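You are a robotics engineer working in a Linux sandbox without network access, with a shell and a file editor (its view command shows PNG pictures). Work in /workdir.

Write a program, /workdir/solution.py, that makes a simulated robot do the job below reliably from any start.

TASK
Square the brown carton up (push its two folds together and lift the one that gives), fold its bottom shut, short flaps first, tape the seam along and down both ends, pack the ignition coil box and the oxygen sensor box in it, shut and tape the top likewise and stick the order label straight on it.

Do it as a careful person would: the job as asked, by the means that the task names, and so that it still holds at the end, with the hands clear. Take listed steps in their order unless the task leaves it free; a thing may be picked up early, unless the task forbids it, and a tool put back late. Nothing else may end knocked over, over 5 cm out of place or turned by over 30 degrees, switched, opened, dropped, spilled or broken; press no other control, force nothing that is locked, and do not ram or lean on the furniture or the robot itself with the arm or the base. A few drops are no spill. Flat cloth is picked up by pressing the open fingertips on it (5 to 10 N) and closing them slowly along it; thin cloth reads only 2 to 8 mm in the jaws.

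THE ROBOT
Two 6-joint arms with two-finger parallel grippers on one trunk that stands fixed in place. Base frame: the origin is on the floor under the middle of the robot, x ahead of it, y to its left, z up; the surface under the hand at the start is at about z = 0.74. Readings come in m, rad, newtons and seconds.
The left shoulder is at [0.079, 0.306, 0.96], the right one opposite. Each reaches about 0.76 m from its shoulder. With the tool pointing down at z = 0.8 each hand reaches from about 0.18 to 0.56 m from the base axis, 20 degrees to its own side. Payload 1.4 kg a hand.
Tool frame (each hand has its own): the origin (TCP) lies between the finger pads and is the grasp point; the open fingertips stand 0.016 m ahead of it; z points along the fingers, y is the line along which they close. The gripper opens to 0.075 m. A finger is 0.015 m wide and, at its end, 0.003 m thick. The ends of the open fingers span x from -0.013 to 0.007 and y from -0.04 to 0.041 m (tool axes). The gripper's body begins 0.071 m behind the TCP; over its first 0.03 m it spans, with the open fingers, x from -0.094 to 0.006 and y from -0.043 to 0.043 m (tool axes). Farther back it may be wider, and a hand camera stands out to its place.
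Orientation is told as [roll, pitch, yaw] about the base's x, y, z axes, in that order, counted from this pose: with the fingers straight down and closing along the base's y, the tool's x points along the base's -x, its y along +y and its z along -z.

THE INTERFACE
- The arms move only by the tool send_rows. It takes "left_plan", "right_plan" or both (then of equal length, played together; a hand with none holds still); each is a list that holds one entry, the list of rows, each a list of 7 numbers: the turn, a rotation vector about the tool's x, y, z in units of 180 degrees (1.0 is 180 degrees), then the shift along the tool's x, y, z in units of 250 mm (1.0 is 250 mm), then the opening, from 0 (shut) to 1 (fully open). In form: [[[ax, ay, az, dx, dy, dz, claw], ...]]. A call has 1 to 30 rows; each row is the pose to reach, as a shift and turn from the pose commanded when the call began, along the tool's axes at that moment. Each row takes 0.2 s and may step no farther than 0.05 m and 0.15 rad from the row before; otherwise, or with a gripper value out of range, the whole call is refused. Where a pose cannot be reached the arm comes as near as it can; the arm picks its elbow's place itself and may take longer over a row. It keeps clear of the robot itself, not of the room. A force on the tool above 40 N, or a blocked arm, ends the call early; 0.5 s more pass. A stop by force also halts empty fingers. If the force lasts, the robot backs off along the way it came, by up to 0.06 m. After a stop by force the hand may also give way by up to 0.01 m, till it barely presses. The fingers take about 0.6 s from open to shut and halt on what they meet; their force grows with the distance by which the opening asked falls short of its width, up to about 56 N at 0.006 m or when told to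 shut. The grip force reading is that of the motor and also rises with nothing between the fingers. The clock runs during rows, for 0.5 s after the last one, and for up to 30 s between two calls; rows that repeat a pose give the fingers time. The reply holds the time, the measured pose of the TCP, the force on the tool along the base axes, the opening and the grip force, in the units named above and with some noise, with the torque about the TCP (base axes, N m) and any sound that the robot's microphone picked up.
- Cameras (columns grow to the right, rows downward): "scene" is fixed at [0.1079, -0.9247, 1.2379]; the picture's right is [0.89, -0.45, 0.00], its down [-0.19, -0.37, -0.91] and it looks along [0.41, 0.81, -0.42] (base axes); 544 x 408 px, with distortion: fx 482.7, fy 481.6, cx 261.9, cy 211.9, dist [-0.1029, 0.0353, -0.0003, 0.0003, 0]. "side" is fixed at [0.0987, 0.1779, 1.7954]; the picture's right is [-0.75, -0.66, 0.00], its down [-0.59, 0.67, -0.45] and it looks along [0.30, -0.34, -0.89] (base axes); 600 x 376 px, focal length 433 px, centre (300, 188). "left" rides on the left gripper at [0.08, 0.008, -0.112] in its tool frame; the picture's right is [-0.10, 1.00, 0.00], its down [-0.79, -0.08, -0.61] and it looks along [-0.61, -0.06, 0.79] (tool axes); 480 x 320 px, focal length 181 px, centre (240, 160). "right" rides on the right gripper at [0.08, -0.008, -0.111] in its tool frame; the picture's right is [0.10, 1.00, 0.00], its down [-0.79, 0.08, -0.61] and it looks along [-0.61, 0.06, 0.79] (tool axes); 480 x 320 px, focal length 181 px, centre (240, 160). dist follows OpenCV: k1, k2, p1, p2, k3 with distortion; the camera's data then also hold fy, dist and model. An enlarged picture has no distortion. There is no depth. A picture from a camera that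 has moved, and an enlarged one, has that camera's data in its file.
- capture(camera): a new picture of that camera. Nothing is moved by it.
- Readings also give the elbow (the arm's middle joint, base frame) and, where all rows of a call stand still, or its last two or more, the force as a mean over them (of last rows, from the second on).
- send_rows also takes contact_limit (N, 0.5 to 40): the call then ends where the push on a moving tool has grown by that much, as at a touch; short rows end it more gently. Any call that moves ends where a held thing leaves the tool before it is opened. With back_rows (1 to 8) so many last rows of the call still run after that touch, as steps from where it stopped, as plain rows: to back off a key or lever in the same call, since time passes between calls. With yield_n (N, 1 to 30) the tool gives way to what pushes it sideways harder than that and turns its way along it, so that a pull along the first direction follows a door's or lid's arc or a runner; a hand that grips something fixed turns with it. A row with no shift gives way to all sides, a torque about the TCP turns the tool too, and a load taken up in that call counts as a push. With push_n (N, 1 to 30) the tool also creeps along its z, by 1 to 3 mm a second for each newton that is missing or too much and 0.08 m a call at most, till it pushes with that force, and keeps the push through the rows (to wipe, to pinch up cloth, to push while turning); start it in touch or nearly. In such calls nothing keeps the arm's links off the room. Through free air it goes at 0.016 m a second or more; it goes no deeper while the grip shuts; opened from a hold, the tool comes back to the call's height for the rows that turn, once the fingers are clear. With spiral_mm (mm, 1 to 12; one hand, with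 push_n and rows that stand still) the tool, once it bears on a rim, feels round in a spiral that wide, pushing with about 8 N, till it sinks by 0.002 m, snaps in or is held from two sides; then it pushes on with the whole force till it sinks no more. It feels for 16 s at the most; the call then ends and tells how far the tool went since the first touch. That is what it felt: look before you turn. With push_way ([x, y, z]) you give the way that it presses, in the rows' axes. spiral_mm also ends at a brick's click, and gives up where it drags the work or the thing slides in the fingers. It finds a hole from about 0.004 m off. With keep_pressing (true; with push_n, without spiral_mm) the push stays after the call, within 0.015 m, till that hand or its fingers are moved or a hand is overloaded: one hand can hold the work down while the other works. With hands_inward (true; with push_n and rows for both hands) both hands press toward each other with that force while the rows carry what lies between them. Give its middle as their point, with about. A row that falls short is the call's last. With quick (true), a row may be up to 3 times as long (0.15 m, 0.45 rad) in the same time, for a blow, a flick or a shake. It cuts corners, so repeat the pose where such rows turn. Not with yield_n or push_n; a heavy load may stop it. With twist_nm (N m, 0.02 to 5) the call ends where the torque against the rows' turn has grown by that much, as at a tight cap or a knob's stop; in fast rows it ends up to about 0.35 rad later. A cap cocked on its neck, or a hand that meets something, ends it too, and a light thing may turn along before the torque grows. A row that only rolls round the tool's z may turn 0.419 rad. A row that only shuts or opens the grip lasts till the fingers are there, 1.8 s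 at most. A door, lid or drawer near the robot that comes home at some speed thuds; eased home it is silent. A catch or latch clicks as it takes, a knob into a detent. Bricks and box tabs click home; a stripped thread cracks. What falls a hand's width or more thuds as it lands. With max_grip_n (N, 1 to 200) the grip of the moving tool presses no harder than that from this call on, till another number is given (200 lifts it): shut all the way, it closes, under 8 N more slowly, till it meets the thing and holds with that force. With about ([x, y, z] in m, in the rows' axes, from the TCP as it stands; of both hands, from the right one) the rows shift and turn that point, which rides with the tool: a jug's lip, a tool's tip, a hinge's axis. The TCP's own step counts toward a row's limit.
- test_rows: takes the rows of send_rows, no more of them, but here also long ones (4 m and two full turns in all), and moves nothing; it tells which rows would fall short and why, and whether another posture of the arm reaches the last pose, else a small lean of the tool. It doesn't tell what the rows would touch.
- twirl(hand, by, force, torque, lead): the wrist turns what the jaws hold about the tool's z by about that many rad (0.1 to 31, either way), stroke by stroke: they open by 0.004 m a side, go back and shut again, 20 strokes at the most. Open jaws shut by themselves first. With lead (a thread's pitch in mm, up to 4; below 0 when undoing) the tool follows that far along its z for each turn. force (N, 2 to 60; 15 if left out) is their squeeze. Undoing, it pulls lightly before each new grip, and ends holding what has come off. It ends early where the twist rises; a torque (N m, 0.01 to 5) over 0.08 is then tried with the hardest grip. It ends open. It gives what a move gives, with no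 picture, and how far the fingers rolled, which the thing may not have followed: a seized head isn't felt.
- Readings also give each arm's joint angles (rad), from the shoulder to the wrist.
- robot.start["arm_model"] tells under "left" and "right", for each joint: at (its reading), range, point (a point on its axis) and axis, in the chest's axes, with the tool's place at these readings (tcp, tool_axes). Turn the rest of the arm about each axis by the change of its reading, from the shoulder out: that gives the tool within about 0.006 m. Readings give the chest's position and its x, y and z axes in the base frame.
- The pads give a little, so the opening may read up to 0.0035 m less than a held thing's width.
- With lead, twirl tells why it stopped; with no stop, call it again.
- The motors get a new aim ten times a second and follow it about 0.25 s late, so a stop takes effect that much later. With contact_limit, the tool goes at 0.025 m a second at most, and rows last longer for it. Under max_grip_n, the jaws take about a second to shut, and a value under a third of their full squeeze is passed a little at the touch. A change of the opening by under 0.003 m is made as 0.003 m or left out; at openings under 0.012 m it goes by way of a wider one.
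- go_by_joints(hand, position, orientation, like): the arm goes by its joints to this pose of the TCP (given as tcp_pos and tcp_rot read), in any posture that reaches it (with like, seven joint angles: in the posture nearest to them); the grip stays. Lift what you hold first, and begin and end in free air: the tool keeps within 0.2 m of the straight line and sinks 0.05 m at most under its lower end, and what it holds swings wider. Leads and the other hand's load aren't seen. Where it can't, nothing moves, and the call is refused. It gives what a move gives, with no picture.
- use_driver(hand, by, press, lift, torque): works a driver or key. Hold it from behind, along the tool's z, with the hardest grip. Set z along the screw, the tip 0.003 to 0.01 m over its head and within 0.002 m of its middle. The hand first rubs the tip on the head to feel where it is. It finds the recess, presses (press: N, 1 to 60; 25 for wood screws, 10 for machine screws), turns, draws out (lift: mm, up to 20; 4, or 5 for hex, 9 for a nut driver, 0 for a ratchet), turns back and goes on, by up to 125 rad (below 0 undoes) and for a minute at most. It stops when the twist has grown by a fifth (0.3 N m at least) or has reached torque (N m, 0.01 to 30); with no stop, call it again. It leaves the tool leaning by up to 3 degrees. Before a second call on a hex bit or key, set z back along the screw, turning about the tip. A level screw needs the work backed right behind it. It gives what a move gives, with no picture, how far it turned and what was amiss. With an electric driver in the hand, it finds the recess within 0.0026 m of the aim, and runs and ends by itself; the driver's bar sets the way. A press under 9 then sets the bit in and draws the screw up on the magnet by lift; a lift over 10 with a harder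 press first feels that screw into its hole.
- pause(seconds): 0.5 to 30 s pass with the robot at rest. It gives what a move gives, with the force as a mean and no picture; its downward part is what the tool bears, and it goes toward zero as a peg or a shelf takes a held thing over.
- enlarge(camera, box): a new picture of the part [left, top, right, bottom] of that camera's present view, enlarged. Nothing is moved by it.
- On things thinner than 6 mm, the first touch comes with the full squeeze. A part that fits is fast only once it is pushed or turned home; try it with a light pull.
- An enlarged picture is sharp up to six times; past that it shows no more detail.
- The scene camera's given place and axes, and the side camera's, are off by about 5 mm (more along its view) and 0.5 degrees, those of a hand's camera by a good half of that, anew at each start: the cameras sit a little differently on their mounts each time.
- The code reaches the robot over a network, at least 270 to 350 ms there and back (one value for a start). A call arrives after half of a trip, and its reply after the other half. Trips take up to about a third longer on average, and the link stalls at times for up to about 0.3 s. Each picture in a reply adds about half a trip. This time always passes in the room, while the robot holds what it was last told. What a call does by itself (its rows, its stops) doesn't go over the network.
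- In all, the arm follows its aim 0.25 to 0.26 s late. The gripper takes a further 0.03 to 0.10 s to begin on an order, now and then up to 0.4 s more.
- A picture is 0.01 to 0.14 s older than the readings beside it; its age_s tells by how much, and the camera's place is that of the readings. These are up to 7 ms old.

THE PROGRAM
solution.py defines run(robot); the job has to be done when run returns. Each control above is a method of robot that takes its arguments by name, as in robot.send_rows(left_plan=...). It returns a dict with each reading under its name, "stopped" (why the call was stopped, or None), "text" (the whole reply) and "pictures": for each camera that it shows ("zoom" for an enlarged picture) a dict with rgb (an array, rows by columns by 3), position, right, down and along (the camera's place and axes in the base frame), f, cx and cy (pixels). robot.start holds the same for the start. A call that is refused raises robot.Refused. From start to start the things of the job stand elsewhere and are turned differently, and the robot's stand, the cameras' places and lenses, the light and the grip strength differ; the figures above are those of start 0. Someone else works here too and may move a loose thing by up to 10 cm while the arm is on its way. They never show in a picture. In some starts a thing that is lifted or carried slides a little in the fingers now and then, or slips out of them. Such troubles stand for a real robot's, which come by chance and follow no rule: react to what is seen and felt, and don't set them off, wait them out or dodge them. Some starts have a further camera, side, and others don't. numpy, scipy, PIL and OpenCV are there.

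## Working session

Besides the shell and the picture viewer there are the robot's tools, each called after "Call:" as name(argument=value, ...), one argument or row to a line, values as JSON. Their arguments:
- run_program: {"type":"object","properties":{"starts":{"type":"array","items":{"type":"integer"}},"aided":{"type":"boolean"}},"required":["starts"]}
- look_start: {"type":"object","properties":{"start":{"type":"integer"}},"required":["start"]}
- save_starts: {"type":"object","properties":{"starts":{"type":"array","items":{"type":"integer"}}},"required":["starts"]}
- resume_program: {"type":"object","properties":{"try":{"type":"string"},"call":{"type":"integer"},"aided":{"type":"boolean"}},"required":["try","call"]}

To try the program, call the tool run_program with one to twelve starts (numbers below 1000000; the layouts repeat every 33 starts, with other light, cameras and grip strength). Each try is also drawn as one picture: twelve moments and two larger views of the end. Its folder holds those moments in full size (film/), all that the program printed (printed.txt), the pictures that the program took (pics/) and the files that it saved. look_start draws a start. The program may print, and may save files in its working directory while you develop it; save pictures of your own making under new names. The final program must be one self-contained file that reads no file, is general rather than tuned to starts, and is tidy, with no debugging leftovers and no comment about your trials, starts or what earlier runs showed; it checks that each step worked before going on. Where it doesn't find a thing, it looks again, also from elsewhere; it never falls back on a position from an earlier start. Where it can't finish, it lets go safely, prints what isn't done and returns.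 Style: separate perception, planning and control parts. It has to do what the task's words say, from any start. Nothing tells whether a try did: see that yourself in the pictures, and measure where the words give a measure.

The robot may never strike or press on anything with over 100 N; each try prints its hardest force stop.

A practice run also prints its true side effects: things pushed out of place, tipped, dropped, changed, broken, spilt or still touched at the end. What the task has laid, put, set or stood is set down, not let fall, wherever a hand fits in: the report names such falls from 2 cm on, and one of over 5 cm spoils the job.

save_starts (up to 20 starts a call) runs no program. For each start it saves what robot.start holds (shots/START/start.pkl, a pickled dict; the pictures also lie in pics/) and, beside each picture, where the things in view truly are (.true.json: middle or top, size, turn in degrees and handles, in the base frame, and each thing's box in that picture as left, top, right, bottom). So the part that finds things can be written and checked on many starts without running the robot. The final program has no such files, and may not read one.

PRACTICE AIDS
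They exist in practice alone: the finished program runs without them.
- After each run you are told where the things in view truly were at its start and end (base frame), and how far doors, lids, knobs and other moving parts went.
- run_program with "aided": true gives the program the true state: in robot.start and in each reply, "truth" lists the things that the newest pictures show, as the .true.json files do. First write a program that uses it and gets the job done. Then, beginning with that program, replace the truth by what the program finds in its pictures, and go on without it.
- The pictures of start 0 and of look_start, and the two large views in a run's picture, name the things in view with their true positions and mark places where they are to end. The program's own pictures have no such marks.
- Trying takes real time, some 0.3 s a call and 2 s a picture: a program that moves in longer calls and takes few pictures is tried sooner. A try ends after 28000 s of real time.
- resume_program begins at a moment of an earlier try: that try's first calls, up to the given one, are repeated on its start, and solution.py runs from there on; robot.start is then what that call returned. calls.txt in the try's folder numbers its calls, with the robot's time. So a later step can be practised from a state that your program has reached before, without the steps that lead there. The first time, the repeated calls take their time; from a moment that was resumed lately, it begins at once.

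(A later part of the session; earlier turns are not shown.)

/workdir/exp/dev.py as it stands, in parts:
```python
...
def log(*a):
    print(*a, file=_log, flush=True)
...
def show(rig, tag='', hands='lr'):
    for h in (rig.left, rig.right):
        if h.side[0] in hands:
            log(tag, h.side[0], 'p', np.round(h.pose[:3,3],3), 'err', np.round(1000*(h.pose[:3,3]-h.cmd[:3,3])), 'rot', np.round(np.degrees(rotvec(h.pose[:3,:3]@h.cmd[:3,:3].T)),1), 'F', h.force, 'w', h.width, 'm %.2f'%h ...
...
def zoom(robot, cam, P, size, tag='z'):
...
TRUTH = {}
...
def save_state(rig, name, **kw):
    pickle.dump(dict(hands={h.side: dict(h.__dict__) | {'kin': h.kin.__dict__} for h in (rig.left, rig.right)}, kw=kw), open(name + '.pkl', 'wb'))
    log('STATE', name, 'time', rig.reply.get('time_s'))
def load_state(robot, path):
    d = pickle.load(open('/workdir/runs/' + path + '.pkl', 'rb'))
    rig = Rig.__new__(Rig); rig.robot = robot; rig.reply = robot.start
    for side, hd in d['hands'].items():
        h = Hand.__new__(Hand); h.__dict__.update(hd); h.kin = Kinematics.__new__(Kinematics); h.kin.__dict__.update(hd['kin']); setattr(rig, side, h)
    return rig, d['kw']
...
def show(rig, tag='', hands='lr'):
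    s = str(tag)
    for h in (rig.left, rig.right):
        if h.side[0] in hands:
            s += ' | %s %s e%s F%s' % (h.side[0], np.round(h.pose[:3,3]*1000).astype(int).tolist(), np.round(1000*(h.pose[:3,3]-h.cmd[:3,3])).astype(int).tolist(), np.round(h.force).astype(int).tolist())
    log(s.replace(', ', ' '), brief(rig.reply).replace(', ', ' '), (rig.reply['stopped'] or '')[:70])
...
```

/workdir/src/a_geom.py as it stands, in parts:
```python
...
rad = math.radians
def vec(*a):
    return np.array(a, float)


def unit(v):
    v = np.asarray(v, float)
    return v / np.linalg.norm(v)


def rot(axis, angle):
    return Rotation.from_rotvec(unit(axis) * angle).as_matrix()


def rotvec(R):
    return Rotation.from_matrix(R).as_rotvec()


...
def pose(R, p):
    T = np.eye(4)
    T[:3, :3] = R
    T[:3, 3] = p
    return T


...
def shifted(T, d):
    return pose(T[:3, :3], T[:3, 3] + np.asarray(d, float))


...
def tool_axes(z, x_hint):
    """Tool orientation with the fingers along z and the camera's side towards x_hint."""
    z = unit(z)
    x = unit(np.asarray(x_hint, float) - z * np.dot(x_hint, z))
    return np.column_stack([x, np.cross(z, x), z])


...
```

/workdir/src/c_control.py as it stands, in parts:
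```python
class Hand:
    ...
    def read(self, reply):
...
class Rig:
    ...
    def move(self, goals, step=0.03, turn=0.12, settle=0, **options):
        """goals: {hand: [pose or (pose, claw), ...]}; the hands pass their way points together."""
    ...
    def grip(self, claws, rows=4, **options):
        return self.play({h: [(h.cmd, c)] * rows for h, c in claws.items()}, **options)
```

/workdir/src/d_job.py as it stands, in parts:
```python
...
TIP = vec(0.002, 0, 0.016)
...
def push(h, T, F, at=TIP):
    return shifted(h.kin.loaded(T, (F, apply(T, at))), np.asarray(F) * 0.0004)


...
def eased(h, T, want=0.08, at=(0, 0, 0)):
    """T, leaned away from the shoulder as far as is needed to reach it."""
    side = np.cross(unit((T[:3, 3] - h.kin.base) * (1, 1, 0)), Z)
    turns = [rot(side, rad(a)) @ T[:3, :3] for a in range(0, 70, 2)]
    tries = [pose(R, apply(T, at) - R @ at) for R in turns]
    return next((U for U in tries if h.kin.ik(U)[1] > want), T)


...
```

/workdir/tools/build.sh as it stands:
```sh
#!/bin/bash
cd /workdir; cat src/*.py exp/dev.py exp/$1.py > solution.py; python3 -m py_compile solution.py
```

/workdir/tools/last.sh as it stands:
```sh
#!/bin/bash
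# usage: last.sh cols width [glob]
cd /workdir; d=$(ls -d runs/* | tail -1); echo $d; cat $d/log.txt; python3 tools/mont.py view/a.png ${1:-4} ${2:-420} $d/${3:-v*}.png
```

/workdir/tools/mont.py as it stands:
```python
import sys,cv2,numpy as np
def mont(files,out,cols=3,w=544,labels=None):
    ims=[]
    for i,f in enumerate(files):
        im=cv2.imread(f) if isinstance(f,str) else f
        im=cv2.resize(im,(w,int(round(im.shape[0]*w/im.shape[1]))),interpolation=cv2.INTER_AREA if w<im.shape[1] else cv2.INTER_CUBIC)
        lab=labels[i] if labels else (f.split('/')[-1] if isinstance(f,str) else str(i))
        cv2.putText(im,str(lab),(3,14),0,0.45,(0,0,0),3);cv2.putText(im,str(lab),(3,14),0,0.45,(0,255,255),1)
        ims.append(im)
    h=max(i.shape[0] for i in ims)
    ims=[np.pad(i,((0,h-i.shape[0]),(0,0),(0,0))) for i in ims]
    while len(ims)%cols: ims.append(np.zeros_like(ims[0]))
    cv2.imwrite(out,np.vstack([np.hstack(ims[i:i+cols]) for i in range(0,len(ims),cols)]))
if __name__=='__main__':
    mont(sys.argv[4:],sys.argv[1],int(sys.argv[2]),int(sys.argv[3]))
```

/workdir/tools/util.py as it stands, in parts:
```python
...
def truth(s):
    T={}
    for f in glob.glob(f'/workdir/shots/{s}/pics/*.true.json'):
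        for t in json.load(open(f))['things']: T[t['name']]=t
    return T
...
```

```bash
cd /workdir && cat src/a_geom.py src/c_control.py
```

```text
import math
import numpy as np
import cv2
from scipy.spatial.transform import Rotation
from scipy.optimize import least_squares

DOWN = np.diag([-1.0, 1.0, -1.0])
X, Y, Z = np.eye(3)
rad = math.radians


def vec(*a):
    return np.array(a, float)


def unit(v):
    v = np.asarray(v, float)
    return v / np.linalg.norm(v)


def rot(axis, angle):
    return Rotation.from_rotvec(unit(axis) * angle).as_matrix()


def rotvec(R):
    return Rotation.from_matrix(R).as_rotvec()


def from_rotvec(v):
    return Rotation.from_rotvec(v).as_matrix()


def wrap(a, period=2 * math.pi):
    return (a + period / 2) % period - period / 2


def pose(R, p):
    T = np.eye(4)
    T[:3, :3] = R
    T[:3, 3] = p
    return T


def inv(T):
    return pose(T[:3, :3].T, -T[:3, :3].T @ T[:3, 3])


def apply(T, P):
    return np.asarray(P, float) @ T[:3, :3].T + T[:3, 3]


def shifted(T, d):
    return pose(T[:3, :3], T[:3, 3] + np.asarray(d, float))


def blend(A, B, s):
    R = A[:3, :3] @ from_rotvec(s * rotvec(A[:3, :3].T @ B[:3, :3]))
    return pose(R, A[:3, 3] * (1 - s) + B[:3, 3] * s)


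def gap(A, B):
    return (np.linalg.norm(A[:3, 3] - B[:3, 3]),
            np.linalg.norm(rotvec(A[:3, :3].T @ B[:3, :3])))


def tool_axes(z, x_hint):
    """Tool orientation with the fingers along z and the camera's side towards x_hint."""
    z = unit(z)
    x = unit(np.asarray(x_hint, float) - z * np.dot(x_hint, z))
    return np.column_stack([x, np.cross(z, x), z])


def from_rpy(rpy):
    return Rotation.from_euler('xyz', rpy).as_matrix() @ DOWN


def to_rpy(R):
    return Rotation.from_matrix(R @ DOWN.T).as_euler('xyz')


class Kinematics:
    """Closed-form kinematics of one arm; its measures come from the robot's own arm model."""
    USED = [0, 1, 3, 4, 5, 6]

    def __init__(self, model, chest):
        at = np.array(model['at'])[self.USED]
        point = np.array(model['point'])[self.USED] + chest
        self.range = np.array(model['range'])[self.USED]
        self.mirror = float(np.sign(model['axis'][0][2]))
        self.base = vec(point[0][0], point[0][1], point[1][2])
        self.offset = np.linalg.norm((point[1] - point[0])[:2])
        self.upper = np.linalg.norm(point[2] - point[1])
        self.fore = np.linalg.norm(point[3] - point[2])
        plane = rot(Z, self.mirror * at[0])
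        fore = plane.T @ (point[3] - point[2])
        self.fore_angle = math.atan2(fore[0], fore[2]) - at[1] - at[2]
        pitch = at[1] + at[2] + at[3]
        link = plane @ vec(math.sin(pitch), 0, math.cos(pitch))
        self.link = float(np.dot(point[4] - point[3], link))
        centre = point[3] + link * self.link
        self.tool = np.array(model['tool_axes']) @ (np.array(model['tcp']) + chest - centre)

    def chain(self, q):
        """Shoulder, elbow, wrist and wrist centre, and the tool's pose."""
        plane = rot(Z, self.mirror * q[0])
        points = [self.base + plane[:, 0] * self.offset]
        pitch = q[1] + q[2] + q[3]
        for length, a in ((self.upper, q[1]), (self.fore, q[1] + q[2] + self.fore_angle), (self.link, pitch)):
            points.append(points[-1] + length * plane @ vec(math.sin(a), 0, math.cos(a)))
        R = (plane @ rot(Y, pitch - math.pi) @ rot(X, -self.mirror * (q[4] - math.pi / 2))
             @ DOWN @ rot(Z, self.mirror * q[5]))
        return points, pose(R, points[-1] + R @ self.tool)

    def fk(self, q):
        return self.chain(q)[1]

    def ik(self, T):
        """Joint angles for a tool pose, and their least distance from a limit (below 0: out of reach)."""
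        R = T[:3, :3]
        w = T[:3, 3] - R @ self.tool - self.base
        yaw = math.atan2(w[1], w[0])
        c, s = math.cos(yaw), math.sin(yaw)
        M = np.array([[c, s, 0], [-s, c, 0], [0, 0, 1]]) @ R
        zx, zy, zz = M[:, 2]
        bend = math.asin(max(-1, min(1, zy)))
        pitch = math.atan2(zx, zz) % (2 * math.pi)
        x0 = vec(math.cos(pitch), 0, -math.sin(pitch))
        roll = math.atan2(-np.dot(x0, M[:, 1]), np.dot(x0, M[:, 0]))
        r = math.hypot(w[0], w[1]) - self.offset - self.link * math.sin(pitch)
        h = w[2] - self.link * math.cos(pitch)
        d = math.hypot(r, h)
        cosine = (d * d - self.upper ** 2 - self.fore ** 2) / (2 * self.upper * self.fore)
        elbow = math.acos(max(-1, min(1, cosine)))
        shoulder = math.atan2(r, h) - math.atan2(self.fore * math.sin(elbow), self.upper + self.fore * math.cos(elbow))
        q = vec(self.mirror * yaw, shoulder, elbow - self.fore_angle, 0, math.pi / 2 - self.mirror * bend, self.mirror * roll)
        q[3] = wrap(pitch - q[1] - q[2])
        margin = min(np.min(q - self.range[:, 0]), np.min(self.range[:, 1] - q))
        if cosine > 0.95:
            margin = min(margin, 5 * (0.99 - cosine))
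        return q, float(margin)

    def jacobian(self, q):
        """Rows: the TCP's shift and turn for a small turn of each joint."""
        points, T = self.chain(q)
        plane = rot(Z, self.mirror * q[0])
        bend_axis = -self.mirror * plane @ rot(Y, q[1] + q[2] + q[3] - math.pi) @ X
        axes = [self.mirror * Z, plane[:, 1], plane[:, 1], plane[:, 1], bend_axis, self.mirror * T[:3, 2]]
        pivots = [self.base, *points, points[3]]
        return np.array([np.r_[np.cross(a, T[:3, 3] - p), a] for a, p in zip(axes, pivots)]).T

    STIFFNESS = vec(80, 80, 80, 10, 10, 10)

    def loaded(self, T, *loads):
        """The pose to command so that the soft arm stands at T while it exerts these (force, point) loads."""
        q = self.ik(T)[0]
        wrench = sum((np.r_[f, np.cross(np.asarray(p) - T[:3, 3], f)] for f, p in loads), np.zeros(6))
        return self.fk(q + self.jacobian(q).T @ wrench / self.STIFFNESS)


SHELL = [((.085, 0, -.123), .025), ((-.09, .04, -.06), .012), ((-.09, -.04, -.06), .012), ((0, .04, -.075), .012),
         ((0, -.04, -.075), .012), ((-.044, 0, -.11), .032)]


def arm_spheres(kin, T):
    q, margin = kin.ik(T)
    p = kin.chain(q)[0]
    motor = rot(Z, kin.mirror * q[0]) @ rot(Y, q[1] + q[2] + q[3] - math.pi) @ X
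    return [(apply(T, c), r) for c, r in SHELL] + [(p[2], .045), (p[3], .045), (p[3] + motor * .064, .035)]


def plate_distance(P):
    return np.linalg.norm(np.maximum(0, vec(P[0] - 0.17, abs(P[1]) - 0.43, P[2] - 0.856)))


def clearance(kin, T):
    S = arm_spheres(kin, T)
    return kin.ik(T)[1], min(plate_distance(c) - r for c, r in S), min(c[2] - r - .74 for c, r in S)
class Hand:
    """What is known of one arm: its last order and its last readings."""

    def __init__(self, side, start):
        self.side = side
        self.kin = Kinematics(start['arm_model'][side], vec(*start['chest position']))
        self.read(start)
        self.cmd = self.pose.copy()
        self.claw = min(1.0, self.width / 0.075)

    def read(self, reply):
        s = self.side
        if s + '_tcp_pos' not in reply:
            return
        self.pose = pose(from_rpy(reply[s + '_tcp_rot']), reply[s + '_tcp_pos'])
        self.q = np.array(reply[s + '_joint angles'])[Kinematics.USED]
        self.force = np.array(reply[s + '_ft_force'])
        self.width = reply[s + '_gripper_width']
        self.squeeze = reply[s + '_finger_force']

    def within_reach(self, T):
        q, margin = self.kin.ik(T)
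        if margin > 0.01:
            return T
        near = self.kin.fk(np.clip(q, self.kin.range[:, 0] + 0.01, self.kin.range[:, 1] - 0.01))
        if gap(near, T)[0] > 0.015:
            raise RuntimeError('%s hand cannot reach %s %s' % (self.side, T[:3, 3], self.kin.ik(T)))
        return near


class Rig:
    """Turns poses into rows and keeps the hands' state."""

    def __init__(self, robot):
        self.robot = robot
        self.left, self.right = Hand('left', robot.start), Hand('right', robot.start)
        self.reply = robot.start

    def take(self, reply):
        self.reply = reply
        self.left.read(reply)
        self.right.read(reply)
        return reply

    def play(self, plans, **options):
        """plans: {hand: [(pose, claw), ...]}, one entry a row."""
        count = max(len(p) for p in plans.values())
        plans = {h: [(h.within_reach(T), claw) for T, claw in plan] for h, plan in plans.items()}
        for first in range(0, count, 30):
            args, last = {}, {}
            for hand, plan in plans.items():
                plan = (plan + [plan[-1]] * count)[first:min(first + 30, count)]
                back = inv(hand.cmd)
                rows = []
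                for T, claw in plan:
                    D = back @ T
                    rows.append([float(v) for v in (*(rotvec(D[:3, :3]) / math.pi), *(D[:3, 3] / 0.25), claw)])
                args[hand.side + '_plan'] = [rows]
                last[hand] = plan[-1]
            reply = self.take(self.robot.send_rows(**args, **options))
            for hand, (T, claw) in last.items():
                hand.cmd, hand.claw = (hand.pose.copy() if reply['stopped'] else T.copy()), claw
            if reply['stopped']:
                break
        return reply

    def move(self, goals, step=0.03, turn=0.12, settle=0, **options):
        """goals: {hand: [pose or (pose, claw), ...]}; the hands pass their way points together."""
        plans = {h: [] for h in goals}
        now = {h: (h.cmd, h.claw) for h in goals}
        for i in range(max(len(g) for g in goals.values())):
            nxt = {h: g[min(i, len(g) - 1)] for h, g in goals.items()}
            nxt = {h: g if isinstance(g, tuple) else (g, now[h][1]) for h, g in nxt.items()}
            n = max(1, *(math.ceil(max(d / step, a / turn) - 1e-6) for d, a in (gap(now[h][0], nxt[h][0]) for h in goals)))
            for h in goals:
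                (A, a), (B, b) = now[h], nxt[h]
                plans[h] += [(blend(A, B, k / n), a + (b - a) * k / n) for k in range(1, n + 1)]
            now = nxt
        for h in goals:
            plans[h] += [plans[h][-1]] * settle
        return self.play(plans, **options)

    def grip(self, claws, rows=4, **options):
        return self.play({h: [(h.cmd, c)] * rows for h, c in claws.items()}, **options)
```

```bash
cd /workdir && cat src/d_job.py exp/dev.py exp/e10.py
```

```text
TABLE = 0.74
TIP = vec(0.002, 0, 0.016)


GUN_ROLL = vec(0.035, 0.0075, 0)
GUN_ROLLER = vec(0.1415, -0.0505, 0)
GUN_WEIGHT = 4.7


def push(h, T, F, at=TIP):
    return shifted(h.kin.loaded(T, (F, apply(T, at))), np.asarray(F) * 0.0004)


def gun_grasp(flip, t):
    return pose(tool_axes((math.sin(rad(t)), 0, -math.cos(rad(t))), X if flip else -X), (-0.055, -0.0125, 0))


def with_gun(h, G, g, *loads):
    return h.kin.loaded(G @ g, (Z * GUN_WEIGHT, apply(G, (0.02, 0, 0))), *loads)


def park_gun(rig, G):
    R = rig.right
    roll = apply(G, GUN_ROLL)
    Rp = rot(Z, rad(35))
    P = pose(Rp, vec(np.clip(roll[0], .42, .50), -.57, .769) - Rp @ GUN_ROLL)
    g = gun_grasp(0, 10)
    R.claw = 1
    rig.move({R: joint_path(R, eased(R, shifted(G @ g, Z * .08))) + [shifted(G @ g, -Z * .004)]})
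    rig.grip({R: 0}, max_grip_n=200)
    rig.move({R: [with_gun(R, shifted(G, Z * .025), g), with_gun(R, shifted(P, Z * .025), g), shifted(P @ g, -Z * .004)]}, step=.02)
    rig.grip({R: 1})
    rig.move({R: [eased(R, shifted(R.cmd, Z * .08))]})
    return P


def eased(h, T, want=0.08, at=(0, 0, 0)):
    """T, leaned away from the shoulder as far as is needed to reach it."""
    side = np.cross(unit((T[:3, 3] - h.kin.base) * (1, 1, 0)), Z)
    turns = [rot(side, rad(a)) @ T[:3, :3] for a in range(0, 70, 2)]
    tries = [pose(R, apply(T, at) - R @ at) for R in turns]
    return next((U for U in tries if h.kin.ik(U)[1] > want), T)


def item_grasp(flip, t):
    return pose(tool_axes((math.sin(rad(t)), 0, -math.cos(rad(t))), X if flip else -X), (0, 0, 0.006))


def move_item(rig, h, A, B, width):
    g = next(g for g in (item_grasp(f, s * t) for t in (0, 15, 30, 45) for s in (1, -1) for f in (0, 1)) if h.kin.ik(A @ g)[1] > .1)
    a = A @ g
    b = max((B @ pose(rot(Z, k * math.pi), 0) @ g for k in (0, 1)), key=lambda T: h.kin.ik(T)[1])
    h.claw = 1
    rig.move({h: joint_path(h, eased(h, shifted(a, Z * .08))) + [a]})
    rig.grip({h: 0}, max_grip_n=15); log('width', h.width)
    rig.move({h: [eased(h, shifted(a, Z * .08))]})
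    rig.move({h: joint_path(h, eased(h, shifted(b, Z * .08))) + [shifted(b, Z * .004)]}); show(rig, 'put', h.side[0])
    rig.grip({h: 1})
    rig.move({h: [eased(h, shifted(b, Z * .08))]})


def slide_carton(rig, C, W):
    L, R = rig.left, rig.right
    spot = {L: vec(-0.06, 0, 0.012), R: vec(0.19, 0, 0.012)}
    def at(h, F, dz=0):
        p = apply(F, spot[h]) + Z * dz
        out = unit((p - h.kin.base) * (1, 1, 0))
        o = tool_axes(-Z + out * max(.1, 3 * (np.linalg.norm((p - h.kin.base)[:2]) - .38)), -out)
        return pose(o, p - o @ TIP)
    L.claw = R.claw = 0
    rig.move({h: joint_path(h, at(h, C, .06)) + [at(h, C, .0)] for h in spot})
    rig.move({h: [push(h, at(h, C), -7 * Z)] for h in spot}, step=.01); show(rig, 'press')
    n = 8
    way = [blend(C, W, k / n) for k in range(n + 1)]
    rig.move({h: [push(h, at(h, F), -7 * Z + 3.5 * unit(at(h, F)[:3, 3] - at(h, E)[:3, 3])) for E, F in zip(way, way[1:])] for h in spot}, step=.008); show(rig, 'slid')
    rig.move({h: [at(h, W), at(h, W, .06)] for h in spot}, step=.015)


def square_up(rig, C, over=152):
    L, R = rig.left, rig.right
    ex, ey = C[:3, 0], C[:3, 1]
    def at(x, y, z): return apply(C, (x, y, z))
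    def ori(t, f=3): return rot(ex, rad(f)) @ tool_axes(-Z * math.cos(rad(t)) + ex * math.sin(rad(t)), -ey)
    def tp(o, p, f): return pose(o, p - o @ f)
    lead = {L: TIP - Y * .003, R: TIP + Y * .007}
    PL, PR = tp(ori(30), at(-.12, 0, .022), lead[L]), tp(ori(-45), at(.27, 0, .028), lead[R])
    L.claw, R.claw = 0, .008 / .075
    rig.move({L: joint_path(L, shifted(PL, Z * .04)) + [PL], R: joint_path(R, shifted(PR, Z * .04)) + [PR]}, max_grip_n=15)
    for h in (L, R):
        rig.move({h: [shifted(h.cmd, (0, 0, -0.04))]}, contact_limit=4); show(rig, 'down', h.side[0])
    TL, TR = shifted(L.pose, ex * .013), shifted(R.pose, -ex * .013)
    floor = {L: apply(L.pose, lead[L])[2] - .003, R: apply(R.pose, lead[R])[2] - .009}
    rig.move({L: [push(L, TL, ex * F - 3 * Z) for F in (2, 7)], R: [push(R, TR, -ex * F - 3 * Z) for F in (2, 7)]}, step=.007); show(rig, 'pinch')
    tips = {h: apply(inv(C), apply(h.pose, lead[h])) for h in (L, R)}
    log(tips[L], tips[R], floor)
    half = (tips[R][0] - tips[L][0] + .0056 - .36) / 2
    def left(t, F, back=0, up=0):
        p = at(tips[L][0] - .0028 - back, tips[L][1], 0) * (1, 1, 0) + Z * (floor[L] + .003 + up)
        return push(L, tp(ori(t), p, lead[L]), F * ex - 3 * Z * (F > 0))
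    def right(th, t, radial, along, r=.15):
        c, s = math.cos(rad(th)), math.sin(rad(th))
        p = at(tips[R][0] + .0028 - .15 + r * c, tips[R][1], 0) * (1, 1, 0) + Z * (floor[R] + .004 + r * s)
        return push(R, tp(ori(-t, 3 + th / 10), p, lead[R]), -radial * (ex * c + Z * s) + along * (Z * c - ex * s), lead[R])
    way = ((2, 22, -2), (8, 22, .8), (14, 16, 1), (22, 11, 1.2), (33, 9, 1.4), (45, 8, 1.6))
    rig.move({R: [right(th, 45, a, b) for th, a, b in way], L: [left(30 - th / 6, a * math.cos(rad(th))) for th, a, b in way]}, step=.008)
    show(rig, 'at45'); log(np.linalg.norm(apply(L.pose, lead[L]) - apply(R.pose, lead[R])))
    way = ((60, 45, 4), (75, 45, 2.5), (90, 45, 1), (103, 40, .5))
    rig.move({R: [right(th, t, 7, 1.7) for th, t, F in way], L: [left(24, F) for th, t, F in way]}, step=.008); show(rig, 'at103')
    rig.move({L: [left(24, 0, .04, .03), left(24, 0, .14, .13)]}); show(rig, 'left off')
    rig.move({R: [right(115, 33, 5, 1.8), right(127, 26, 3.5, 2), right(140, 20, 2, 2), right(over, 15, 1, 2)]}, step=.008); show(rig, 'over')
    rig.move({R: [right(th, 15, 0, 0, r) for th, r in ((135, .155), (120, .16), (105, .17), (95, .19))]}, step=.012); show(rig, 'free')


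def pinch_pose(c, psi, side, al, a0, beta, flat, out=0.0):
    ey = rot(Z, psi) @ Y; ex = rot(Z, psi) @ X; inward = -side * ey
    z = math.cos(beta) * (rot(ey, al + a0) @ ex) + math.sin(beta) * inward
    R = tool_axes(z, flat * inward)
    return pose(R, vec(*c) + side * ey * (0.105 + out) - R @ TIP)


def flap_grasp(p, psi, pitch, r=.05):
    ex = rot(Z, psi) @ X
    zt = ex * math.cos(rad(pitch)) - Z * math.sin(rad(pitch))
    return pose(tool_axes(zt, np.cross(ex, Z)), p - zt * r)


def stand_up(rig, H, psi, c, ps):
    L, R = rig.left, rig.right
    G = flap_grasp
    ex, ey = rot(Z, psi) @ X, rot(Z, psi) @ Y
    A = shifted(G(H, psi, 25), -Z * .018)
    R.claw = 1
    up = G(H + Z * .09 - ex * .02, psi, 45, .09)
    rig.move({R: joint_path(R, up) + [shifted(A, -ex * .055 + Z * .03), shifted(A, -ex * .045 + Z * .005), A]}); show(rig, 'pre', 'r')
    rig.move({R: [(G(H, psi, 15), .25)]}, step=.004, max_grip_n=200)
    rig.grip({R: 0}, rows=2); show(rig, 'grip', 'r'); log(R.width, R.squeeze)
    def at(x, y, z): return (H + ex * x + ey * y) * (1, 1, 0) + Z * (TABLE + z)
    rig.move({R: [G(at(0, .008, .19), psi, 38), G(at(.01, .016, .228), psi, 60), G(at(.02, .016, .25), psi, 78)]}, step=.012, turn=.08); show(rig, 'hang', 'r')
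    e2 = rot(Z, ps) @ X
    def roll(al):
        a = rad(al + 40)
        return c - e2 * .075 - e2 * .232 * math.cos(a) + Z * .232 * math.sin(a)
    rig.move({R: [G(roll(72) + Z * .025, ps, 78)]}, step=.012, turn=.06); show(rig, 'carried', 'r')
    left = np.cross(Z, e2)
    rig.move({R: [G(roll(al) + left * s, ps, 78) for al, s in ((74, .003), (82, .008), (90, .012))]}, step=.008); show(rig, 'down', 'r')
    rig.grip({R: .5}, rows=2)
    rig.move({R: [eased(R, shifted(R.cmd, Z * .06))]}, step=.015); show(rig, 'free', 'r')
import os, time, pickle, json
np.set_printoptions(precision=4, suppress=True, linewidth=200)
_log = open('log.txt', 'w')
def log(*a):
    print(*a, file=_log, flush=True)
_n = [0]
def keep(p, tag):
    _n[0] += 1
    name = 'v%03d_%s' % (_n[0], tag)
    cv2.imwrite(name + '.png', p['rgb'][:, :, ::-1])
    json.dump({k: (v.tolist() if hasattr(v, 'tolist') else v) for k, v in p.items() if k != 'rgb'}, open(name + '.json', 'w'))
    return p
def show(rig, tag='', hands='lr'):
    for h in (rig.left, rig.right):
        if h.side[0] in hands:
            log(tag, h.side[0], 'p', np.round(h.pose[:3,3],3), 'err', np.round(1000*(h.pose[:3,3]-h.cmd[:3,3])), 'rot', np.round(np.degrees(rotvec(h.pose[:3,:3]@h.cmd[:3,:3].T)),1), 'F', h.force, 'w', h.width, 'm %.2f'%h.kin.ik(h.cmd)[1], (rig.reply['stopped'] or '')[:90])
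_fixed = {}
def zoom(robot, cam, P, size, tag='z'):
    if cam in ('left','right'):
        p = robot.capture(camera=cam)['pictures'][cam]
    else:
        if cam not in _fixed:
            _fixed[cam] = robot.start['pictures'][cam] if cam in robot.start.get('pictures',{}) else robot.capture(camera=cam)['pictures'][cam]
        p = _fixed[cam]
    d = np.asarray(P) - p['position']; z = d @ p['along']
    u = p['f']*(d@p['right'])/z + p['cx']; v = p['f']*(d@p['down'])/z + p['cy']; r = p['f']*size/2/z
    H, W = p['rgb'].shape[:2]
    box = [int(max(0,u-r*W/H)), int(max(0,v-r)), int(min(W,u+r*W/H)), int(min(H,v+r))]
    r = robot.enlarge(camera=cam, box=box)
    note_truth(r)
    return keep(r['pictures']['zoom'], tag)
TRUTH = {}
def note_truth(r):
    t = r.get('truth')
    if t is None: return
    TRUTH['_now'] = []
    for x in (t['things'] if isinstance(t, dict) else t):
        TRUTH[x['name']] = x; TRUTH['_now'].append(x['name'])
def angles(r=None, tag=''):
    if r is not None: note_truth(r)
    s = ''
    for n in sorted(TRUTH.get('_now', [])):
        x = TRUTH[n]
        if 'now' in x: s += ' %s=%.0f' % (''.join(w[0] for w in n.split()[2:]), x['now'])
        elif n == 'brown carton': s += ' C=%s yaw %.0f tilt %s' % (x['centre'], x['yaw'], x['tilt'])
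    log(tag, '   T:', s)
def save_state(rig, name, **kw):
    pickle.dump(dict(hands={h.side: dict(h.__dict__) | {'kin': h.kin.__dict__} for h in (rig.left, rig.right)}, kw=kw), open(name + '.pkl', 'wb'))
    log('STATE', name, 'time', rig.reply.get('time_s'))
def load_state(robot, path):
    d = pickle.load(open('/workdir/runs/' + path + '.pkl', 'rb'))
    rig = Rig.__new__(Rig); rig.robot = robot; rig.reply = robot.start
    for side, hd in d['hands'].items():
        h = Hand.__new__(Hand); h.__dict__.update(hd); h.kin = Kinematics.__new__(Kinematics); h.kin.__dict__.update(hd['kin']); setattr(rig, side, h)
    return rig, d['kw']
def tip_pose(R, tip, at=(-0.003, 0, 0.016)):
    return pose(R, np.asarray(tip) - R @ np.asarray(at))
def carton_from_truth():
    a, b = TRUTH['brown carton left wall'], TRUTH['brown carton inside']
    R = rot(Z, rad(b['yaw']))
    return pose(R, vec(*(np.array(a['centre']) + R @ vec(0.030, 0, 0))[:2], 0.74))
_rec = open('rec.pkl', 'wb')
_play = Rig.play
def _play2(self, plans, **o):
    r = _play(self, plans, **o)
    pickle.dump(dict(cmd={h.side: h.cmd for h in (self.left, self.right)}, moved=[h.side for h in plans], r={k: v for k, v in r.items() if k not in ('pictures', 'text')}), _rec); _rec.flush()
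    return r
Rig.play = _play2
def brief(r=None):
    if r is not None: note_truth(r)
    s = ''
    for n in sorted(TRUTH.get('_now', [])):
        x = TRUTH[n]
        if 'now' in x and (abs(x['now']) > 0.5 and n not in ('brown carton back wall','brown carton right wall')): s += ' %s=%.0f' % (''.join(w[0] for w in n.split()[2:]), x['now'])
        elif n == 'brown carton': s += ' C=%s y%.0f t%s' % (x['centre'], x['yaw'], x['tilt'])
    return s
def angles(r=None, tag=''): log(tag, '   T:', brief(r))
def show(rig, tag='', hands='lr'):
    s = str(tag)
    for h in (rig.left, rig.right):
        if h.side[0] in hands:
            s += ' | %s %s e%s F%s' % (h.side[0], np.round(h.pose[:3,3]*1000).astype(int).tolist(), np.round(1000*(h.pose[:3,3]-h.cmd[:3,3])).astype(int).tolist(), np.round(h.force).astype(int).tolist())
    log(s.replace(', ', ' '), brief(rig.reply).replace(', ', ' '), (rig.reply['stopped'] or '')[:70])
_play3 = Rig.play
def _play4(self, plans, **o):
    r = _play3(self, plans, **o)
    extra = [l for l in r['text'].split('\n') if not l.startswith(('left_','right_','chest','time_s','left joints','right joints','stopped in row','truth'))]
    if extra: log('   TEXT', str(extra)[:400])
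    return r
Rig.play = _play4
def gunpose(c,phi,s,z,lam):
    w=vec(math.cos(phi),math.sin(phi),0); u=np.cross(Z,w)
    gx=-Z*math.cos(lam)-u*math.sin(lam); R=np.column_stack([gx,np.cross(-w,gx),-w])
    return pose(R,vec(*c,z)+u*s-R@vec(.1415,-.0505,0))
def gun_truth():
    t=TRUTH.get('red tape gun'); return t and (t['centre'],t['yaw'],t['tilt'])
def joint_path(h,T,n=8):
    q0=h.kin.ik(h.cmd)[0]; q1=h.kin.ik(T)[0]
    return [h.kin.fk(q0+(q1-q0)*k/n) for k in range(1,n+1)]
def thing(n):
    t=TRUTH[n]; return pose(rot(Z,rad(t['yaw'])),t['centre'])
def lying_from_truth():
    t=TRUTH['brown carton']; return pose(rot(Z,rad(t['yaw'])),(*t['centre'][:2],0.74))
def standing_from_truth():
    a,b=TRUTH['brown carton'],TRUTH['brown carton back wall']
    psi=rad(a['yaw']+90); c=(vec(*a['centre'])+vec(*b['centre']))/2
    return pose(rot(Z,psi),(c[0],c[1],c[2]+.051))
def on_wall(h):
    t=TRUTH.get('brown carton %s wall'%h.side,TRUTH['brown carton'])
    return np.round((apply(h.pose,TIP)-t['centre'])*1000).astype(int).tolist()
def flap_pose(h,B,n,half,a,t,F,r=.055,s=0):
    n=B[:3,:3]@n; c,sn=math.cos(rad(a)),math.sin(rad(a))
    out=Z*sn-n*c
    p=B[:3,3]-n*half+np.cross(Z,n)*s+r*(Z*c+n*sn)+out*.006
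    away=unit((p-h.kin.base)*(1,1,0))
    o=tool_axes(-Z+n*math.tan(rad(t)),-away)
    T=eased(h,pose(o,p-o@TIP),.15,TIP)
    return push(h,T,-F*out)
def run(robot):
    rig,kw=load_state(robot,'025_start13/tube'); L,R=rig.left,rig.right
    zoom(robot,'side',(.42,-.15,.8),0.5)
    t=TRUTH['brown carton']; psi=rad(t['yaw']+90)
    H=vec(*TRUTH['brown carton back wall']['centre'])-rot(Z,psi)@X*.051
    rig.move({L:[shifted(L.cmd,vec(-.03,.06,.08))]})
    stand_up(rig,H,psi,vec(.41,-.16,.74),rad(25))
    zoom(robot,'side',(.42,-.15,.85),0.5); angles()
    save_state(rig,'stood')
    B=standing_from_truth(); log(B[:3,3])
    if B[2,3]<.9: B=pose(rot(Z,rad(25)),(.41,-.16,.917))
    N={L:-Y,R:Y}
    L.claw=R.claw=0
    rig.move({h:joint_path(h,eased(h,shifted(flap_pose(h,B,N[h],.135,0,40,0),Z*.06)))+[flap_pose(h,B,N[h],.125,0,40,0)] for h in(L,R)}); show(rig,'pre')
    for w in ((0,40,1),(15,40,1.5),(30,40,2),(45,35,2.5),(60,30,3),(75,25,3),(90,25,3),(110,22,3),(125,20,3),(140,15,4)):
        rig.move({h:[flap_pose(h,B,N[h],.105,*w)] for h in(L,R)},step=.008); show(rig,w[0])
        if w[0] in (45,90,140): zoom(robot,'side',(.42,-.15,.85),0.5)
    rig.move({h:[flap_pose(h,B,N[h],.105,a,20,0) for a in(110,80,50,20)] for h in(L,R)},step=.012); show(rig,'  rest')
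    zoom(robot,'side',(.42,-.15,.85),0.5); angles()
    save_state(rig,'short')
```

Call:
resume_program(
  try="025_start13",
  call=33,
  aided=true,
)

```text
start 13: the program ran to its end; ended at 140 s after 28 calls; force stops 0; side effects: none; picture: runs/033_start13/film.png
truly, at the start (base frame, m): brown carton middle [0.407, -0.147, 0.742], turned -106.0 degrees; ignition coil box middle [0.535, 0.071, 0.762], turned -91.0 degrees; brown carton inside top [0.364, -0.134, 0.818], turned -106.0 degrees; oxygen sensor box middle [0.316, 0.153, 0.76], turned 83.0 degrees; order label middle [0.425, 0.237, 0.815], turned -83.0 degrees; brown carton front bottom flap middle [0.322, -0.122, 0.742], turned to 0.0 degrees (shut 90.0, open 0.0); brown carton left bottom flap middle [0.334, -0.094, 0.748], turned to 0.0 degrees (shut 90.0, open 0.0); brown carton left wall middle [0.416, -0.118, 0.748], turned to 2.0 degrees (shut 90.0, open 0.0); brown carton back wall middle [0.365, -0.291, 0.751], turned to 178.0 degrees (shut 90.0, open 0.0); brown carton back bottom flap middle [0.28, -0.266, 0.751], turned to 0.0 degrees (shut 90.0, open 0.0); brown carton front top flap middle [0.492, -0.172, 0.742], turned to 0.0 degrees (shut 90.0, open 0.0); brown carton left top flap middle [0.497, -0.142, 0.748], turned to 0.0 degrees (shut 90.0, open 0.0); brown carton back top flap middle [0.45, -0.316, 0.751], turned to 0.0 degrees (shut 90.0, open 0.0); label feeder middle [0.458, 0.241, 0.777], turned -83.0 degrees; red tape gun middle [0.473, -0.476, 0.769], turned -15.0 degrees; leaflet middle [0.723, -0.099, 0.873], turned -89.0 degrees
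truly, at the end (base frame, m): brown carton middle [0.4, -0.2, 0.866], turned 3.0 degrees; ignition coil box middle [0.319, 0.307, 0.762], turned -92.0 degrees; brown carton inside top [0.395, -0.123, 0.911], turned 3.0 degrees; oxygen sensor box middle [0.316, 0.153, 0.76], turned 83.0 degrees; order label middle [0.425, 0.237, 0.815], turned -83.0 degrees; brown carton front bottom flap middle [0.4, -0.2, 0.955], turned to 0.1 degrees (shut 90.0, open 0.0); brown carton left bottom flap middle [0.336, -0.141, 0.951], turned to 1.4 degrees (shut 90.0, open 0.0); brown carton back bottom flap middle [0.483, -0.071, 0.955], turned to -0.4 degrees (shut 90.0, open 0.0); brown carton left wall middle [0.335, -0.14, 0.866], turned to 52.9 degrees (shut 90.0, open 0.0); brown carton right bottom flap middle [0.546, -0.129, 0.951], turned to 2.7 degrees (shut 90.0, open 0.0); brown carton back wall middle [0.483, -0.071, 0.866], turned to 127.1 degrees (shut 90.0, open 0.0); brown carton right wall middle [0.548, -0.13, 0.866], turned to 52.9 degrees (shut 90.0, open 0.0); brown carton front top flap middle [0.4, -0.2, 0.778], turned to -0.3 degrees (shut 90.0, open 0.0); brown carton left top flap middle [0.336, -0.141, 0.782], turned to 1.0 degrees (shut 90.0, open 0.0); brown carton back top flap middle [0.483, -0.071, 0.778], turned to -0.3 degrees (shut 90.0, open 0.0); brown carton right top flap middle [0.548, -0.13, 0.782], turned to -0.0 degrees (shut 90.0, open 0.0)
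truly, parts that move: brown carton front bottom flap turns from 90 (shut) to 0 (open) degrees: 0 at the start, -3.1 to 0.2 on the way, 0.1 at the end; brown carton left bottom flap turns from 90 (shut) to 0 (open) degrees: 0 at the start, 0 to 10.6 on the way, 1.4 at the end; brown carton left wall turns from 90 (shut) to 0 (open) degrees: 2 at the start, 2 to 82.6 on the way, 52.9 at the end; brown carton back wall turns from 90 (shut) to 0 (open) degrees: 178 at the start, 97.4 to 178 on the way, 127.1 at the end; brown carton back bottom flap turns from 90 (shut) to 0 (open) degrees: 0 at the start, -11.5 to 5.9 on the way, -0.4 at the end; brown carton front top flap turns from 90 (shut) to 0 (open) degrees: 0 at the start, -0.4 to 1.3 on the way, -0.3 at the end; brown carton left top flap turns from 90 (shut) to 0 (open) degrees: 0 at the start, 0 to 1 on the way, 1 at the end; brown carton back top flap turns from 90 (shut) to 0 (open) degrees: 0 at the start, -0.5 to 0 on the way, -0.3 at the end
```

```bash
cd /workdir && tools/last.sh 3 420
```

```text
runs/033_start13
pre | r [342 -129 898] e[0 -4 0] F[-2 -1 1]  C=[0.439 -0.108 0.742] y-91 t0 ltf=1 lw=83 
grip | r [341 -127 911] e[2 -2 4] F[-1 -1 1]  C=[0.436 -0.104 0.743] y-92 t2 bbf=-12 ltf=1 lw=80 
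0.0027 57.6
hang | r [395 -110 1041] e[-3 1 2] F[-3 -2 -3]  C=[0.273 -0.063 0.913] y-93 t76 bbf=-2 ltf=1 lw=74 
carried | r [411 -158 1026] e[0 1 -3] F[2 0 0]  C=[0.275 -0.169 0.902] y-67 t78 bbf=-2 ltf=1 lw=74 
down | r [459 -126 971] e[-4 -3 5] F[-2 -1 -1]  C=[0.315 -0.15 0.866] y-66 t86 bbf=6 ltf=1 lw=76 
free | r [461 -122 1030] e[-2 0 4] F[-2 -1 -2]  C=[0.315 -0.149 0.866] y-66 t90 bbf=1 ltf=1 lw=76 
    T:  C=[0.315, -0.149, 0.866] y-66 t90 bbf=1 ltf=1 lw=76
STATE stood time 115.1
[ 0.3905 -0.1355  0.917 ]
pre | l [336 -8 993] e[2 0 7] F[0 1 2] | r [445 -265 993] e[1 0 8] F[1 0 0]  C=[0.315 -0.149 0.866] y-66 t90 bbf=1 ftf=1 ltf=1 lw=76 
0 | l [344 -27 989] e[-2 3 0] F[-1 2 -1] | r [434 -245 983] e[1 -3 -3] F[2 -1 0]  C=[0.315 -0.149 0.866] y-66 t90 bbf=1 ftf=1 ltf=1 lw=76 
15 | l [350 -36 986] e[-2 9 -2] F[-2 3 -1] | r [432 -236 984] e[5 -9 -1] F[4 -3 1]  C=[0.315 -0.15 0.866] y-66 t90 bbf=1 ftf=1 lbf=7 ltf=1 lw=76 rbf=7 
30 | l [354 -40 975] e[-2 17 -7] F[-2 6 -1] | r [431 -229 983] e[9 -14 3] F[-1 -3 0]  C=[0.314 -0.151 0.866] y-64 t90 bbf=-1 ftf=1 lbf=11 ltf=1 lw=74 rbf=13 
45 | l [358 -62 972] e[-3 7 2] F[-2 3 -2] | r [425 -211 973] e[8 -8 3] F[2 -2 2]  C=[0.345 -0.136 0.866] y-41 t90 bbf=-3 fbf=-3 lbf=6 ltf=1 lw=42 rbf=6 
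60 | l [364 -70 963] e[0 7 8] F[-4 6 0] | r [420 -203 962] e[5 -8 5] F[-2 -2 -1]  C=[0.346 -0.13 0.866] y-38 t90 bbf=-1 fbf=-3 lbf=5 ltf=1 lw=30 rbf=3 
75 | l [366 -77 949] e[0 4 9] F[-4 4 0] | r [419 -195 950] e[4 -5 7] F[3 -3 2]  C=[0.345 -0.145 0.866] y-24 t90 bbf=-2 fbf=-2 lbf=4 ltf=1 lw=25 rbf=4 
90 | l [367 -78 941] e[2 0 17] F[-1 2 2] | r [419 -194 935] e[2 -4 7] F[-2 -2 0]  C=[0.349 -0.155 0.866] y-16 t90 bbf=-2 fbf=-2 lbf=4 ltf=1 lw=23 rbf=4 
110 | l [368 -80 939] e[7 -7 34] F[-3 4 7] | r [425 -197 920] e[4 -3 12] F[0 -2 3]  C=[0.353 -0.156 0.866] y-13 t90 bbf=-3 fbf=-2 lbf=4 ltf=1 lw=22 rbf=4 
125 | l [369 -80 938] e[11 -15 46] F[-4 4 11] | r [426 -198 919] e[2 3 23] F[1 -3 10]  C=[0.353 -0.156 0.866] y-13 t90 bbf=-3 fbf=-2 lbf=4 ltf=1 lw=22 rbf=4 
140 | l [368 -75 938] e[17 -25 57] F[-2 2 15] | r [430 -202 919] e[-1 12 34] F[-1 0 13]  C=[0.353 -0.157 0.866] y-13 t90 bbf=-2 fbf=-2 lbf=4 ltf=1 lw=22 rbf=3 
  rest | l [350 -49 981] e[-2 -1 -5] F[2 -2 1] | r [426 -225 983] e[-3 0 -3] F[-2 0 -2]  C=[0.4 -0.2 0.866] y3 t90 lbf=1 ltf=1 lw=53 rbf=3 
    T:  C=[0.4, -0.2, 0.866] y3 t90 lbf=1 ltf=1 lw=53 rbf=3
STATE short time 139.0
```

View /workdir/view/a.png

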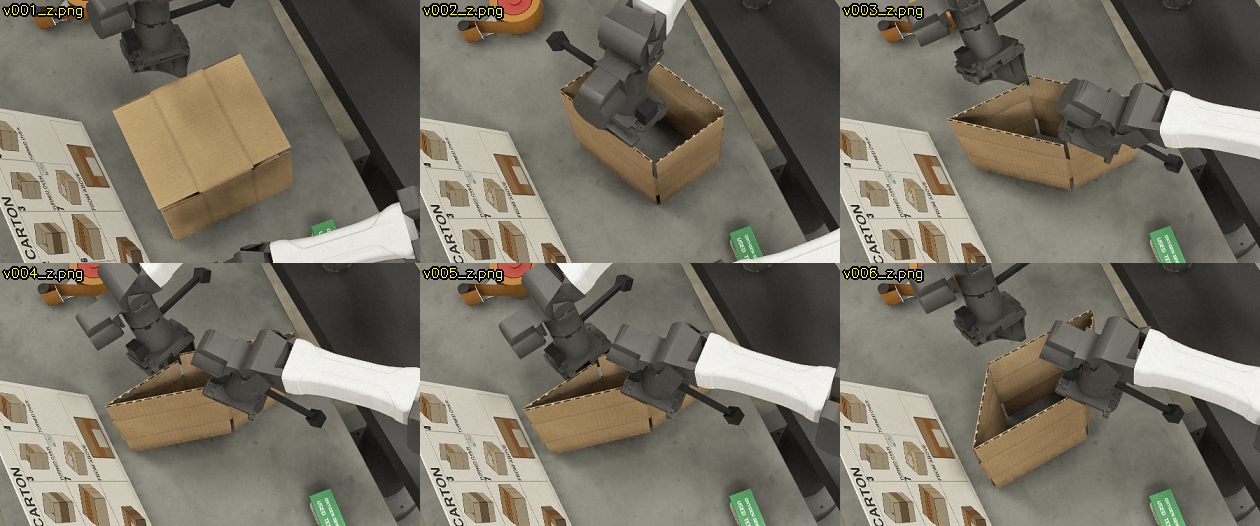

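```bash
cd /workdir
cat >> exp/dev.py <<'E'
def creases():
    """name -> (crease midpoint, inward normal) of the standing carton, from truth."""
    t=TRUTH['brown carton']; th=rad(TRUTH['brown carton left wall']['now'])
    cx=rot(Z,rad(t['yaw']))@X; ex=np.cross(Z,cx); c=vec(*t['centre'])+Z*.051
    d=cx*math.cos(th)+ex*math.sin(th); n=np.cross(d,Z)
    return dict(front=(c,ex),back=(c+.15*d,-ex),left=(c-.105*cx+.075*d,n),right=(c+.105*cx+.075*d,-n))
E
cat > exp/e12.py <<'E'
def held(H,n,a,cam,r=.045,s=.035,lean=0):
    u=Z*math.cos(rad(a))+n*math.sin(rad(a))
    return pose(tool_axes(-u-cam*math.tan(rad(lean)),cam),H+u*r+cam*s)
def tip_on(h,H,n,a,F,r=.06,up=0):
    u=Z*math.cos(rad(a))+n*math.sin(rad(a)); out=Z*math.sin(rad(a))-n*math.cos(rad(a))
    p=H+u*r+out*(.006+up); away=unit((p-h.kin.base)*(1,1,0))
    o=tool_axes(-Z,-away)
    return push(h,eased(h,pose(o,p-o@TIP),.15,TIP),F)
def run(robot):
    rig,kw=load_state(robot,'033_start13/stood'); L,R=rig.left,rig.right
    zoom(robot,'side',(.42,-.15,.85),0.5)
    H,n=creases()['right']; cam=np.cross(n,Z); cam=cam*-np.sign(cam[0])
    R.claw=.6
    G=lambda a,r=.045: held(H,n,a,cam,r,.03,10)
    rig.move({R:[eased(R,shifted(R.cmd,Z*.02)),eased(R,G(0,.12)),G(0)]}); show(rig,'pre','r')
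    rig.grip({R:0},rows=4,max_grip_n=200); show(rig,'grip','r')
    for top in (15,30,45,60,70):
        for a in (top-10,top-5,top):
            rig.move({R:[push(R,G(a),-3*Z)]},step=.008,turn=.06); show(rig,a,'r'); log('      M',rig.reply['right_moment'],np.round(np.degrees(rotvec(R.pose[:3,:3]@R.cmd[:3,:3].T)),1))
        rig.move({R:[G(top)]}); rig.grip({R:.9},rows=3); show(rig,'  open','r')
        if top in (30,60): zoom(robot,'side',(.42,-.15,.85),0.5)
        if top<70: rig.grip({R:0},rows=4)
    rig.move({R:[G(55),G(55,.12)]}); show(rig,'  off','r')
    zoom(robot,'side',(.42,-.15,.85),0.5)
    save_state(rig,'bent')
    H,n=creases()['right']; a0=TRUTH['brown carton right bottom flap']['now']
    R.claw=0
    rig.move({R:[tip_on(R,H,n,a0,0*Z,.055,.04),tip_on(R,H,n,a0,0*Z,.055,.01)]})
    for top in (90,115,140):
        for a in np.linspace(a0,top,5):
            rig.move({R:[tip_on(R,H,n,a,-4*Z+n*2*math.cos(rad(a)),.055)]},step=.008); show(rig,int(a),'r')
        rig.move({R:[tip_on(R,H,n,a,0*Z,.055) for a in np.linspace(top,top-65,4)]},step=.012); show(rig,'  rest','r')
        a0=top-40
        zoom(robot,'side',(.42,-.15,.85),0.5)
E
tools/build.sh e12 && python3 tools/dry.py 13 033_start13/stood | tail -8
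```

```text
call ['44']
DRY FAIL RuntimeError('right hand cannot reach [ 0.3958 -0.19    0.9163] (array([0.6876, 0.8826, 1.2512, 1.6425, 2.6203, 0.8266]), -0.10662726605589001)')
  543 rig.move({R:[push(R,G(a),-3*Z)]},step=.008,turn=.06); show(rig,a,'r'); log('      M',rig.reply['right_moment'],np.round(np.degrees(rotvec(R.pose[:3,:3
  258 return self.play(plans, **options)
  494 r = _play3(self, plans, **o)
```

```bash
cd /workdir && cat tools/dry.py tools/kin.py && python3 -c "
exec(open('tools/kin.py').read())
print(K['right'].range, K['left'].range, K['right'].tool, K['right'].link, K['right'].upper,K['right'].fore)"; grep -n "" runs/033_start13/calls.txt | sed -n 40,48p | cut -c1-150
```

```text
"""dry run of solution.py on a purely kinematic stand-in: dry.py START [state.pkl]"""
import sys,os,runpy,copy,traceback
sys.path.insert(0,'/workdir/tools')
from util import *
os.makedirs('/tmp/dry',exist_ok=True); os.chdir('/tmp/dry')
G=runpy.run_path('/workdir/solution.py')
class Mock:
    class Refused(Exception): pass
    def __init__(s,n,state=None):
        s.start=start(n); s.start['truth']=list(truth(n).values()); s.t=0; s.calls=0
        s.kin={h:G['Kinematics'](s.start['arm_model'][h],np.array(s.start['chest position'])) for h in('left','right')}
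        s.T={h:G['pose'](G['from_rpy'](s.start[h+'_tcp_rot']),s.start[h+'_tcp_pos']) for h in s.kin}; s.w={h:0.075 for h in s.kin}
        if state:
            d=pickle.load(open('/workdir/runs/'+state+'.pkl','rb'))
            for h in s.kin: s.T[h]=d['hands'][h]['cmd'].copy(); s.w[h]=d['hands'][h]['width']
            import re
            run,name=state.split('/'); t=float(re.findall('STATE %s time (.*)'%name,open('/workdir/runs/%s/log.txt'%run).read())[-1]); T={x['name']:x for x in s.start['truth']}
            for x in recs(run):
                if x['r']['time_s']<=t+.01 and x['r'].get('truth'):
                    tt=x['r']['truth']; T.update({y['name']:y for y in (tt['things'] if isinstance(tt,dict) else tt)})
            s.start['truth']=list(T.values())
            print('call',[l.split()[0] for l in open('/workdir/runs/%s/calls.txt'%run) if len(l.split())>1 and l.split()[1]=='%.1f'%t])
    def rep(s,stopped=None):
        r=dict(s.start); r['stopped']=stopped; r['time_s']=s.t; s.calls+=1
        for h,T in s.T.items():
            q=s.kin[h].ik(T)[0]
            r[h+'_tcp_pos']=T[:3,3].tolist(); r[h+'_tcp_rot']=G['to_rpy'](T[:3,:3]).tolist(); r[h+'_joint angles']=[q[0],q[1],0,*q[2:]]; r[h+'_gripper_width']=s.w[h]
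        return r
    def send_rows(s,**k):
        for h in s.kin:
            if h+'_plan' in k:
                rows=k[h+'_plan'][0]; T0=s.T[h]; assert len(rows)<=30
                for r in rows:
                    T=T0@G['pose'](G['from_rotvec'](np.array(r[:3])*np.pi),np.array(r[3:6])*.25)
                    d,a=G['gap'](T,s.T[h]); assert d<=0.05 and a<=0.15,(d,a); assert 0<=r[6]<=1
                    if 'contact_limit' in k and G['apply'](T,(0,0,0.016))[2]<0.739: return s.rep('touch')
                    s.T[h]=T; s.w[h]=r[6]*0.075
        s.t+=0.2*len(rows)+0.9
        return s.rep()
    def test_rows(s,**k): return s.rep()
    def pause(s,seconds): s.t+=seconds; return s.rep()
    def capture(s,camera): return s.rep()
    def enlarge(s,camera,box):
        r=s.rep(); r['pictures']={'zoom':s.start['pictures'][camera]}; return r
m=Mock(int(sys.argv[1]),sys.argv[2] if len(sys.argv)>2 else None)
try: G['run'](m); print('dry ok',m.calls,'calls',round(m.t),'s')
except Exception as e:
    tb=traceback.extract_tb(e.__traceback__); print('DRY FAIL',repr(e)); print('\n'.join(f'  {t.lineno} {t.line[:150]}' for t in tb[1:4]))
import sys; sys.path.insert(0,'/workdir/tools')
from util import *
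exec(open('/workdir/src/a_geom.py').read())
np.set_printoptions(precision=3,suppress=True,linewidth=200)
_s=start(5); K={h:Kinematics(_s['arm_model'][h],np.array(_s['chest position'])) for h in('left','right')}
[[-2.583  3.019]
 [-1.536  2.059]
 [ 0.035  3.054]
 [-1.536  1.536]
 [ 0.035  3.107]
 [-2.059  2.059]] [[-2.583  3.019]
 [-1.536  2.059]
 [ 0.035  3.054]
 [-1.536  1.536]
 [ 0.035  3.107]
 [-2.059  2.059]] [ 0.044 -0.     0.166] 0.07398682684423122 0.2639946590368827 0.2522882082064083
40:40 106.0 s send_rows
41:41 108.4 s send_rows
42:42 112.0 s send_rows
43:43 113.5 s send_rows
44:44 115.1 s send_rows
45:45 115.4 s enlarge
46:46 120.2 s send_rows
47:47 121.8 s send_rows
48:48 123.1 s send_rows
```

```bash
cd /workdir && sed -i 's/held(H,n,a,cam,r,.03,10)/held(H,n,a,cam,r,.015,24)/; s/for top in (15,30,45,60,70)/for top in (15,30,45,60)/; s/if top<70/if top<60/' exp/e12.py && tools/build.sh e12 && python3 tools/dry.py 13 033_start13/stood | tail -8
```

```text
call ['44']
dry ok 52 calls 72 s
```

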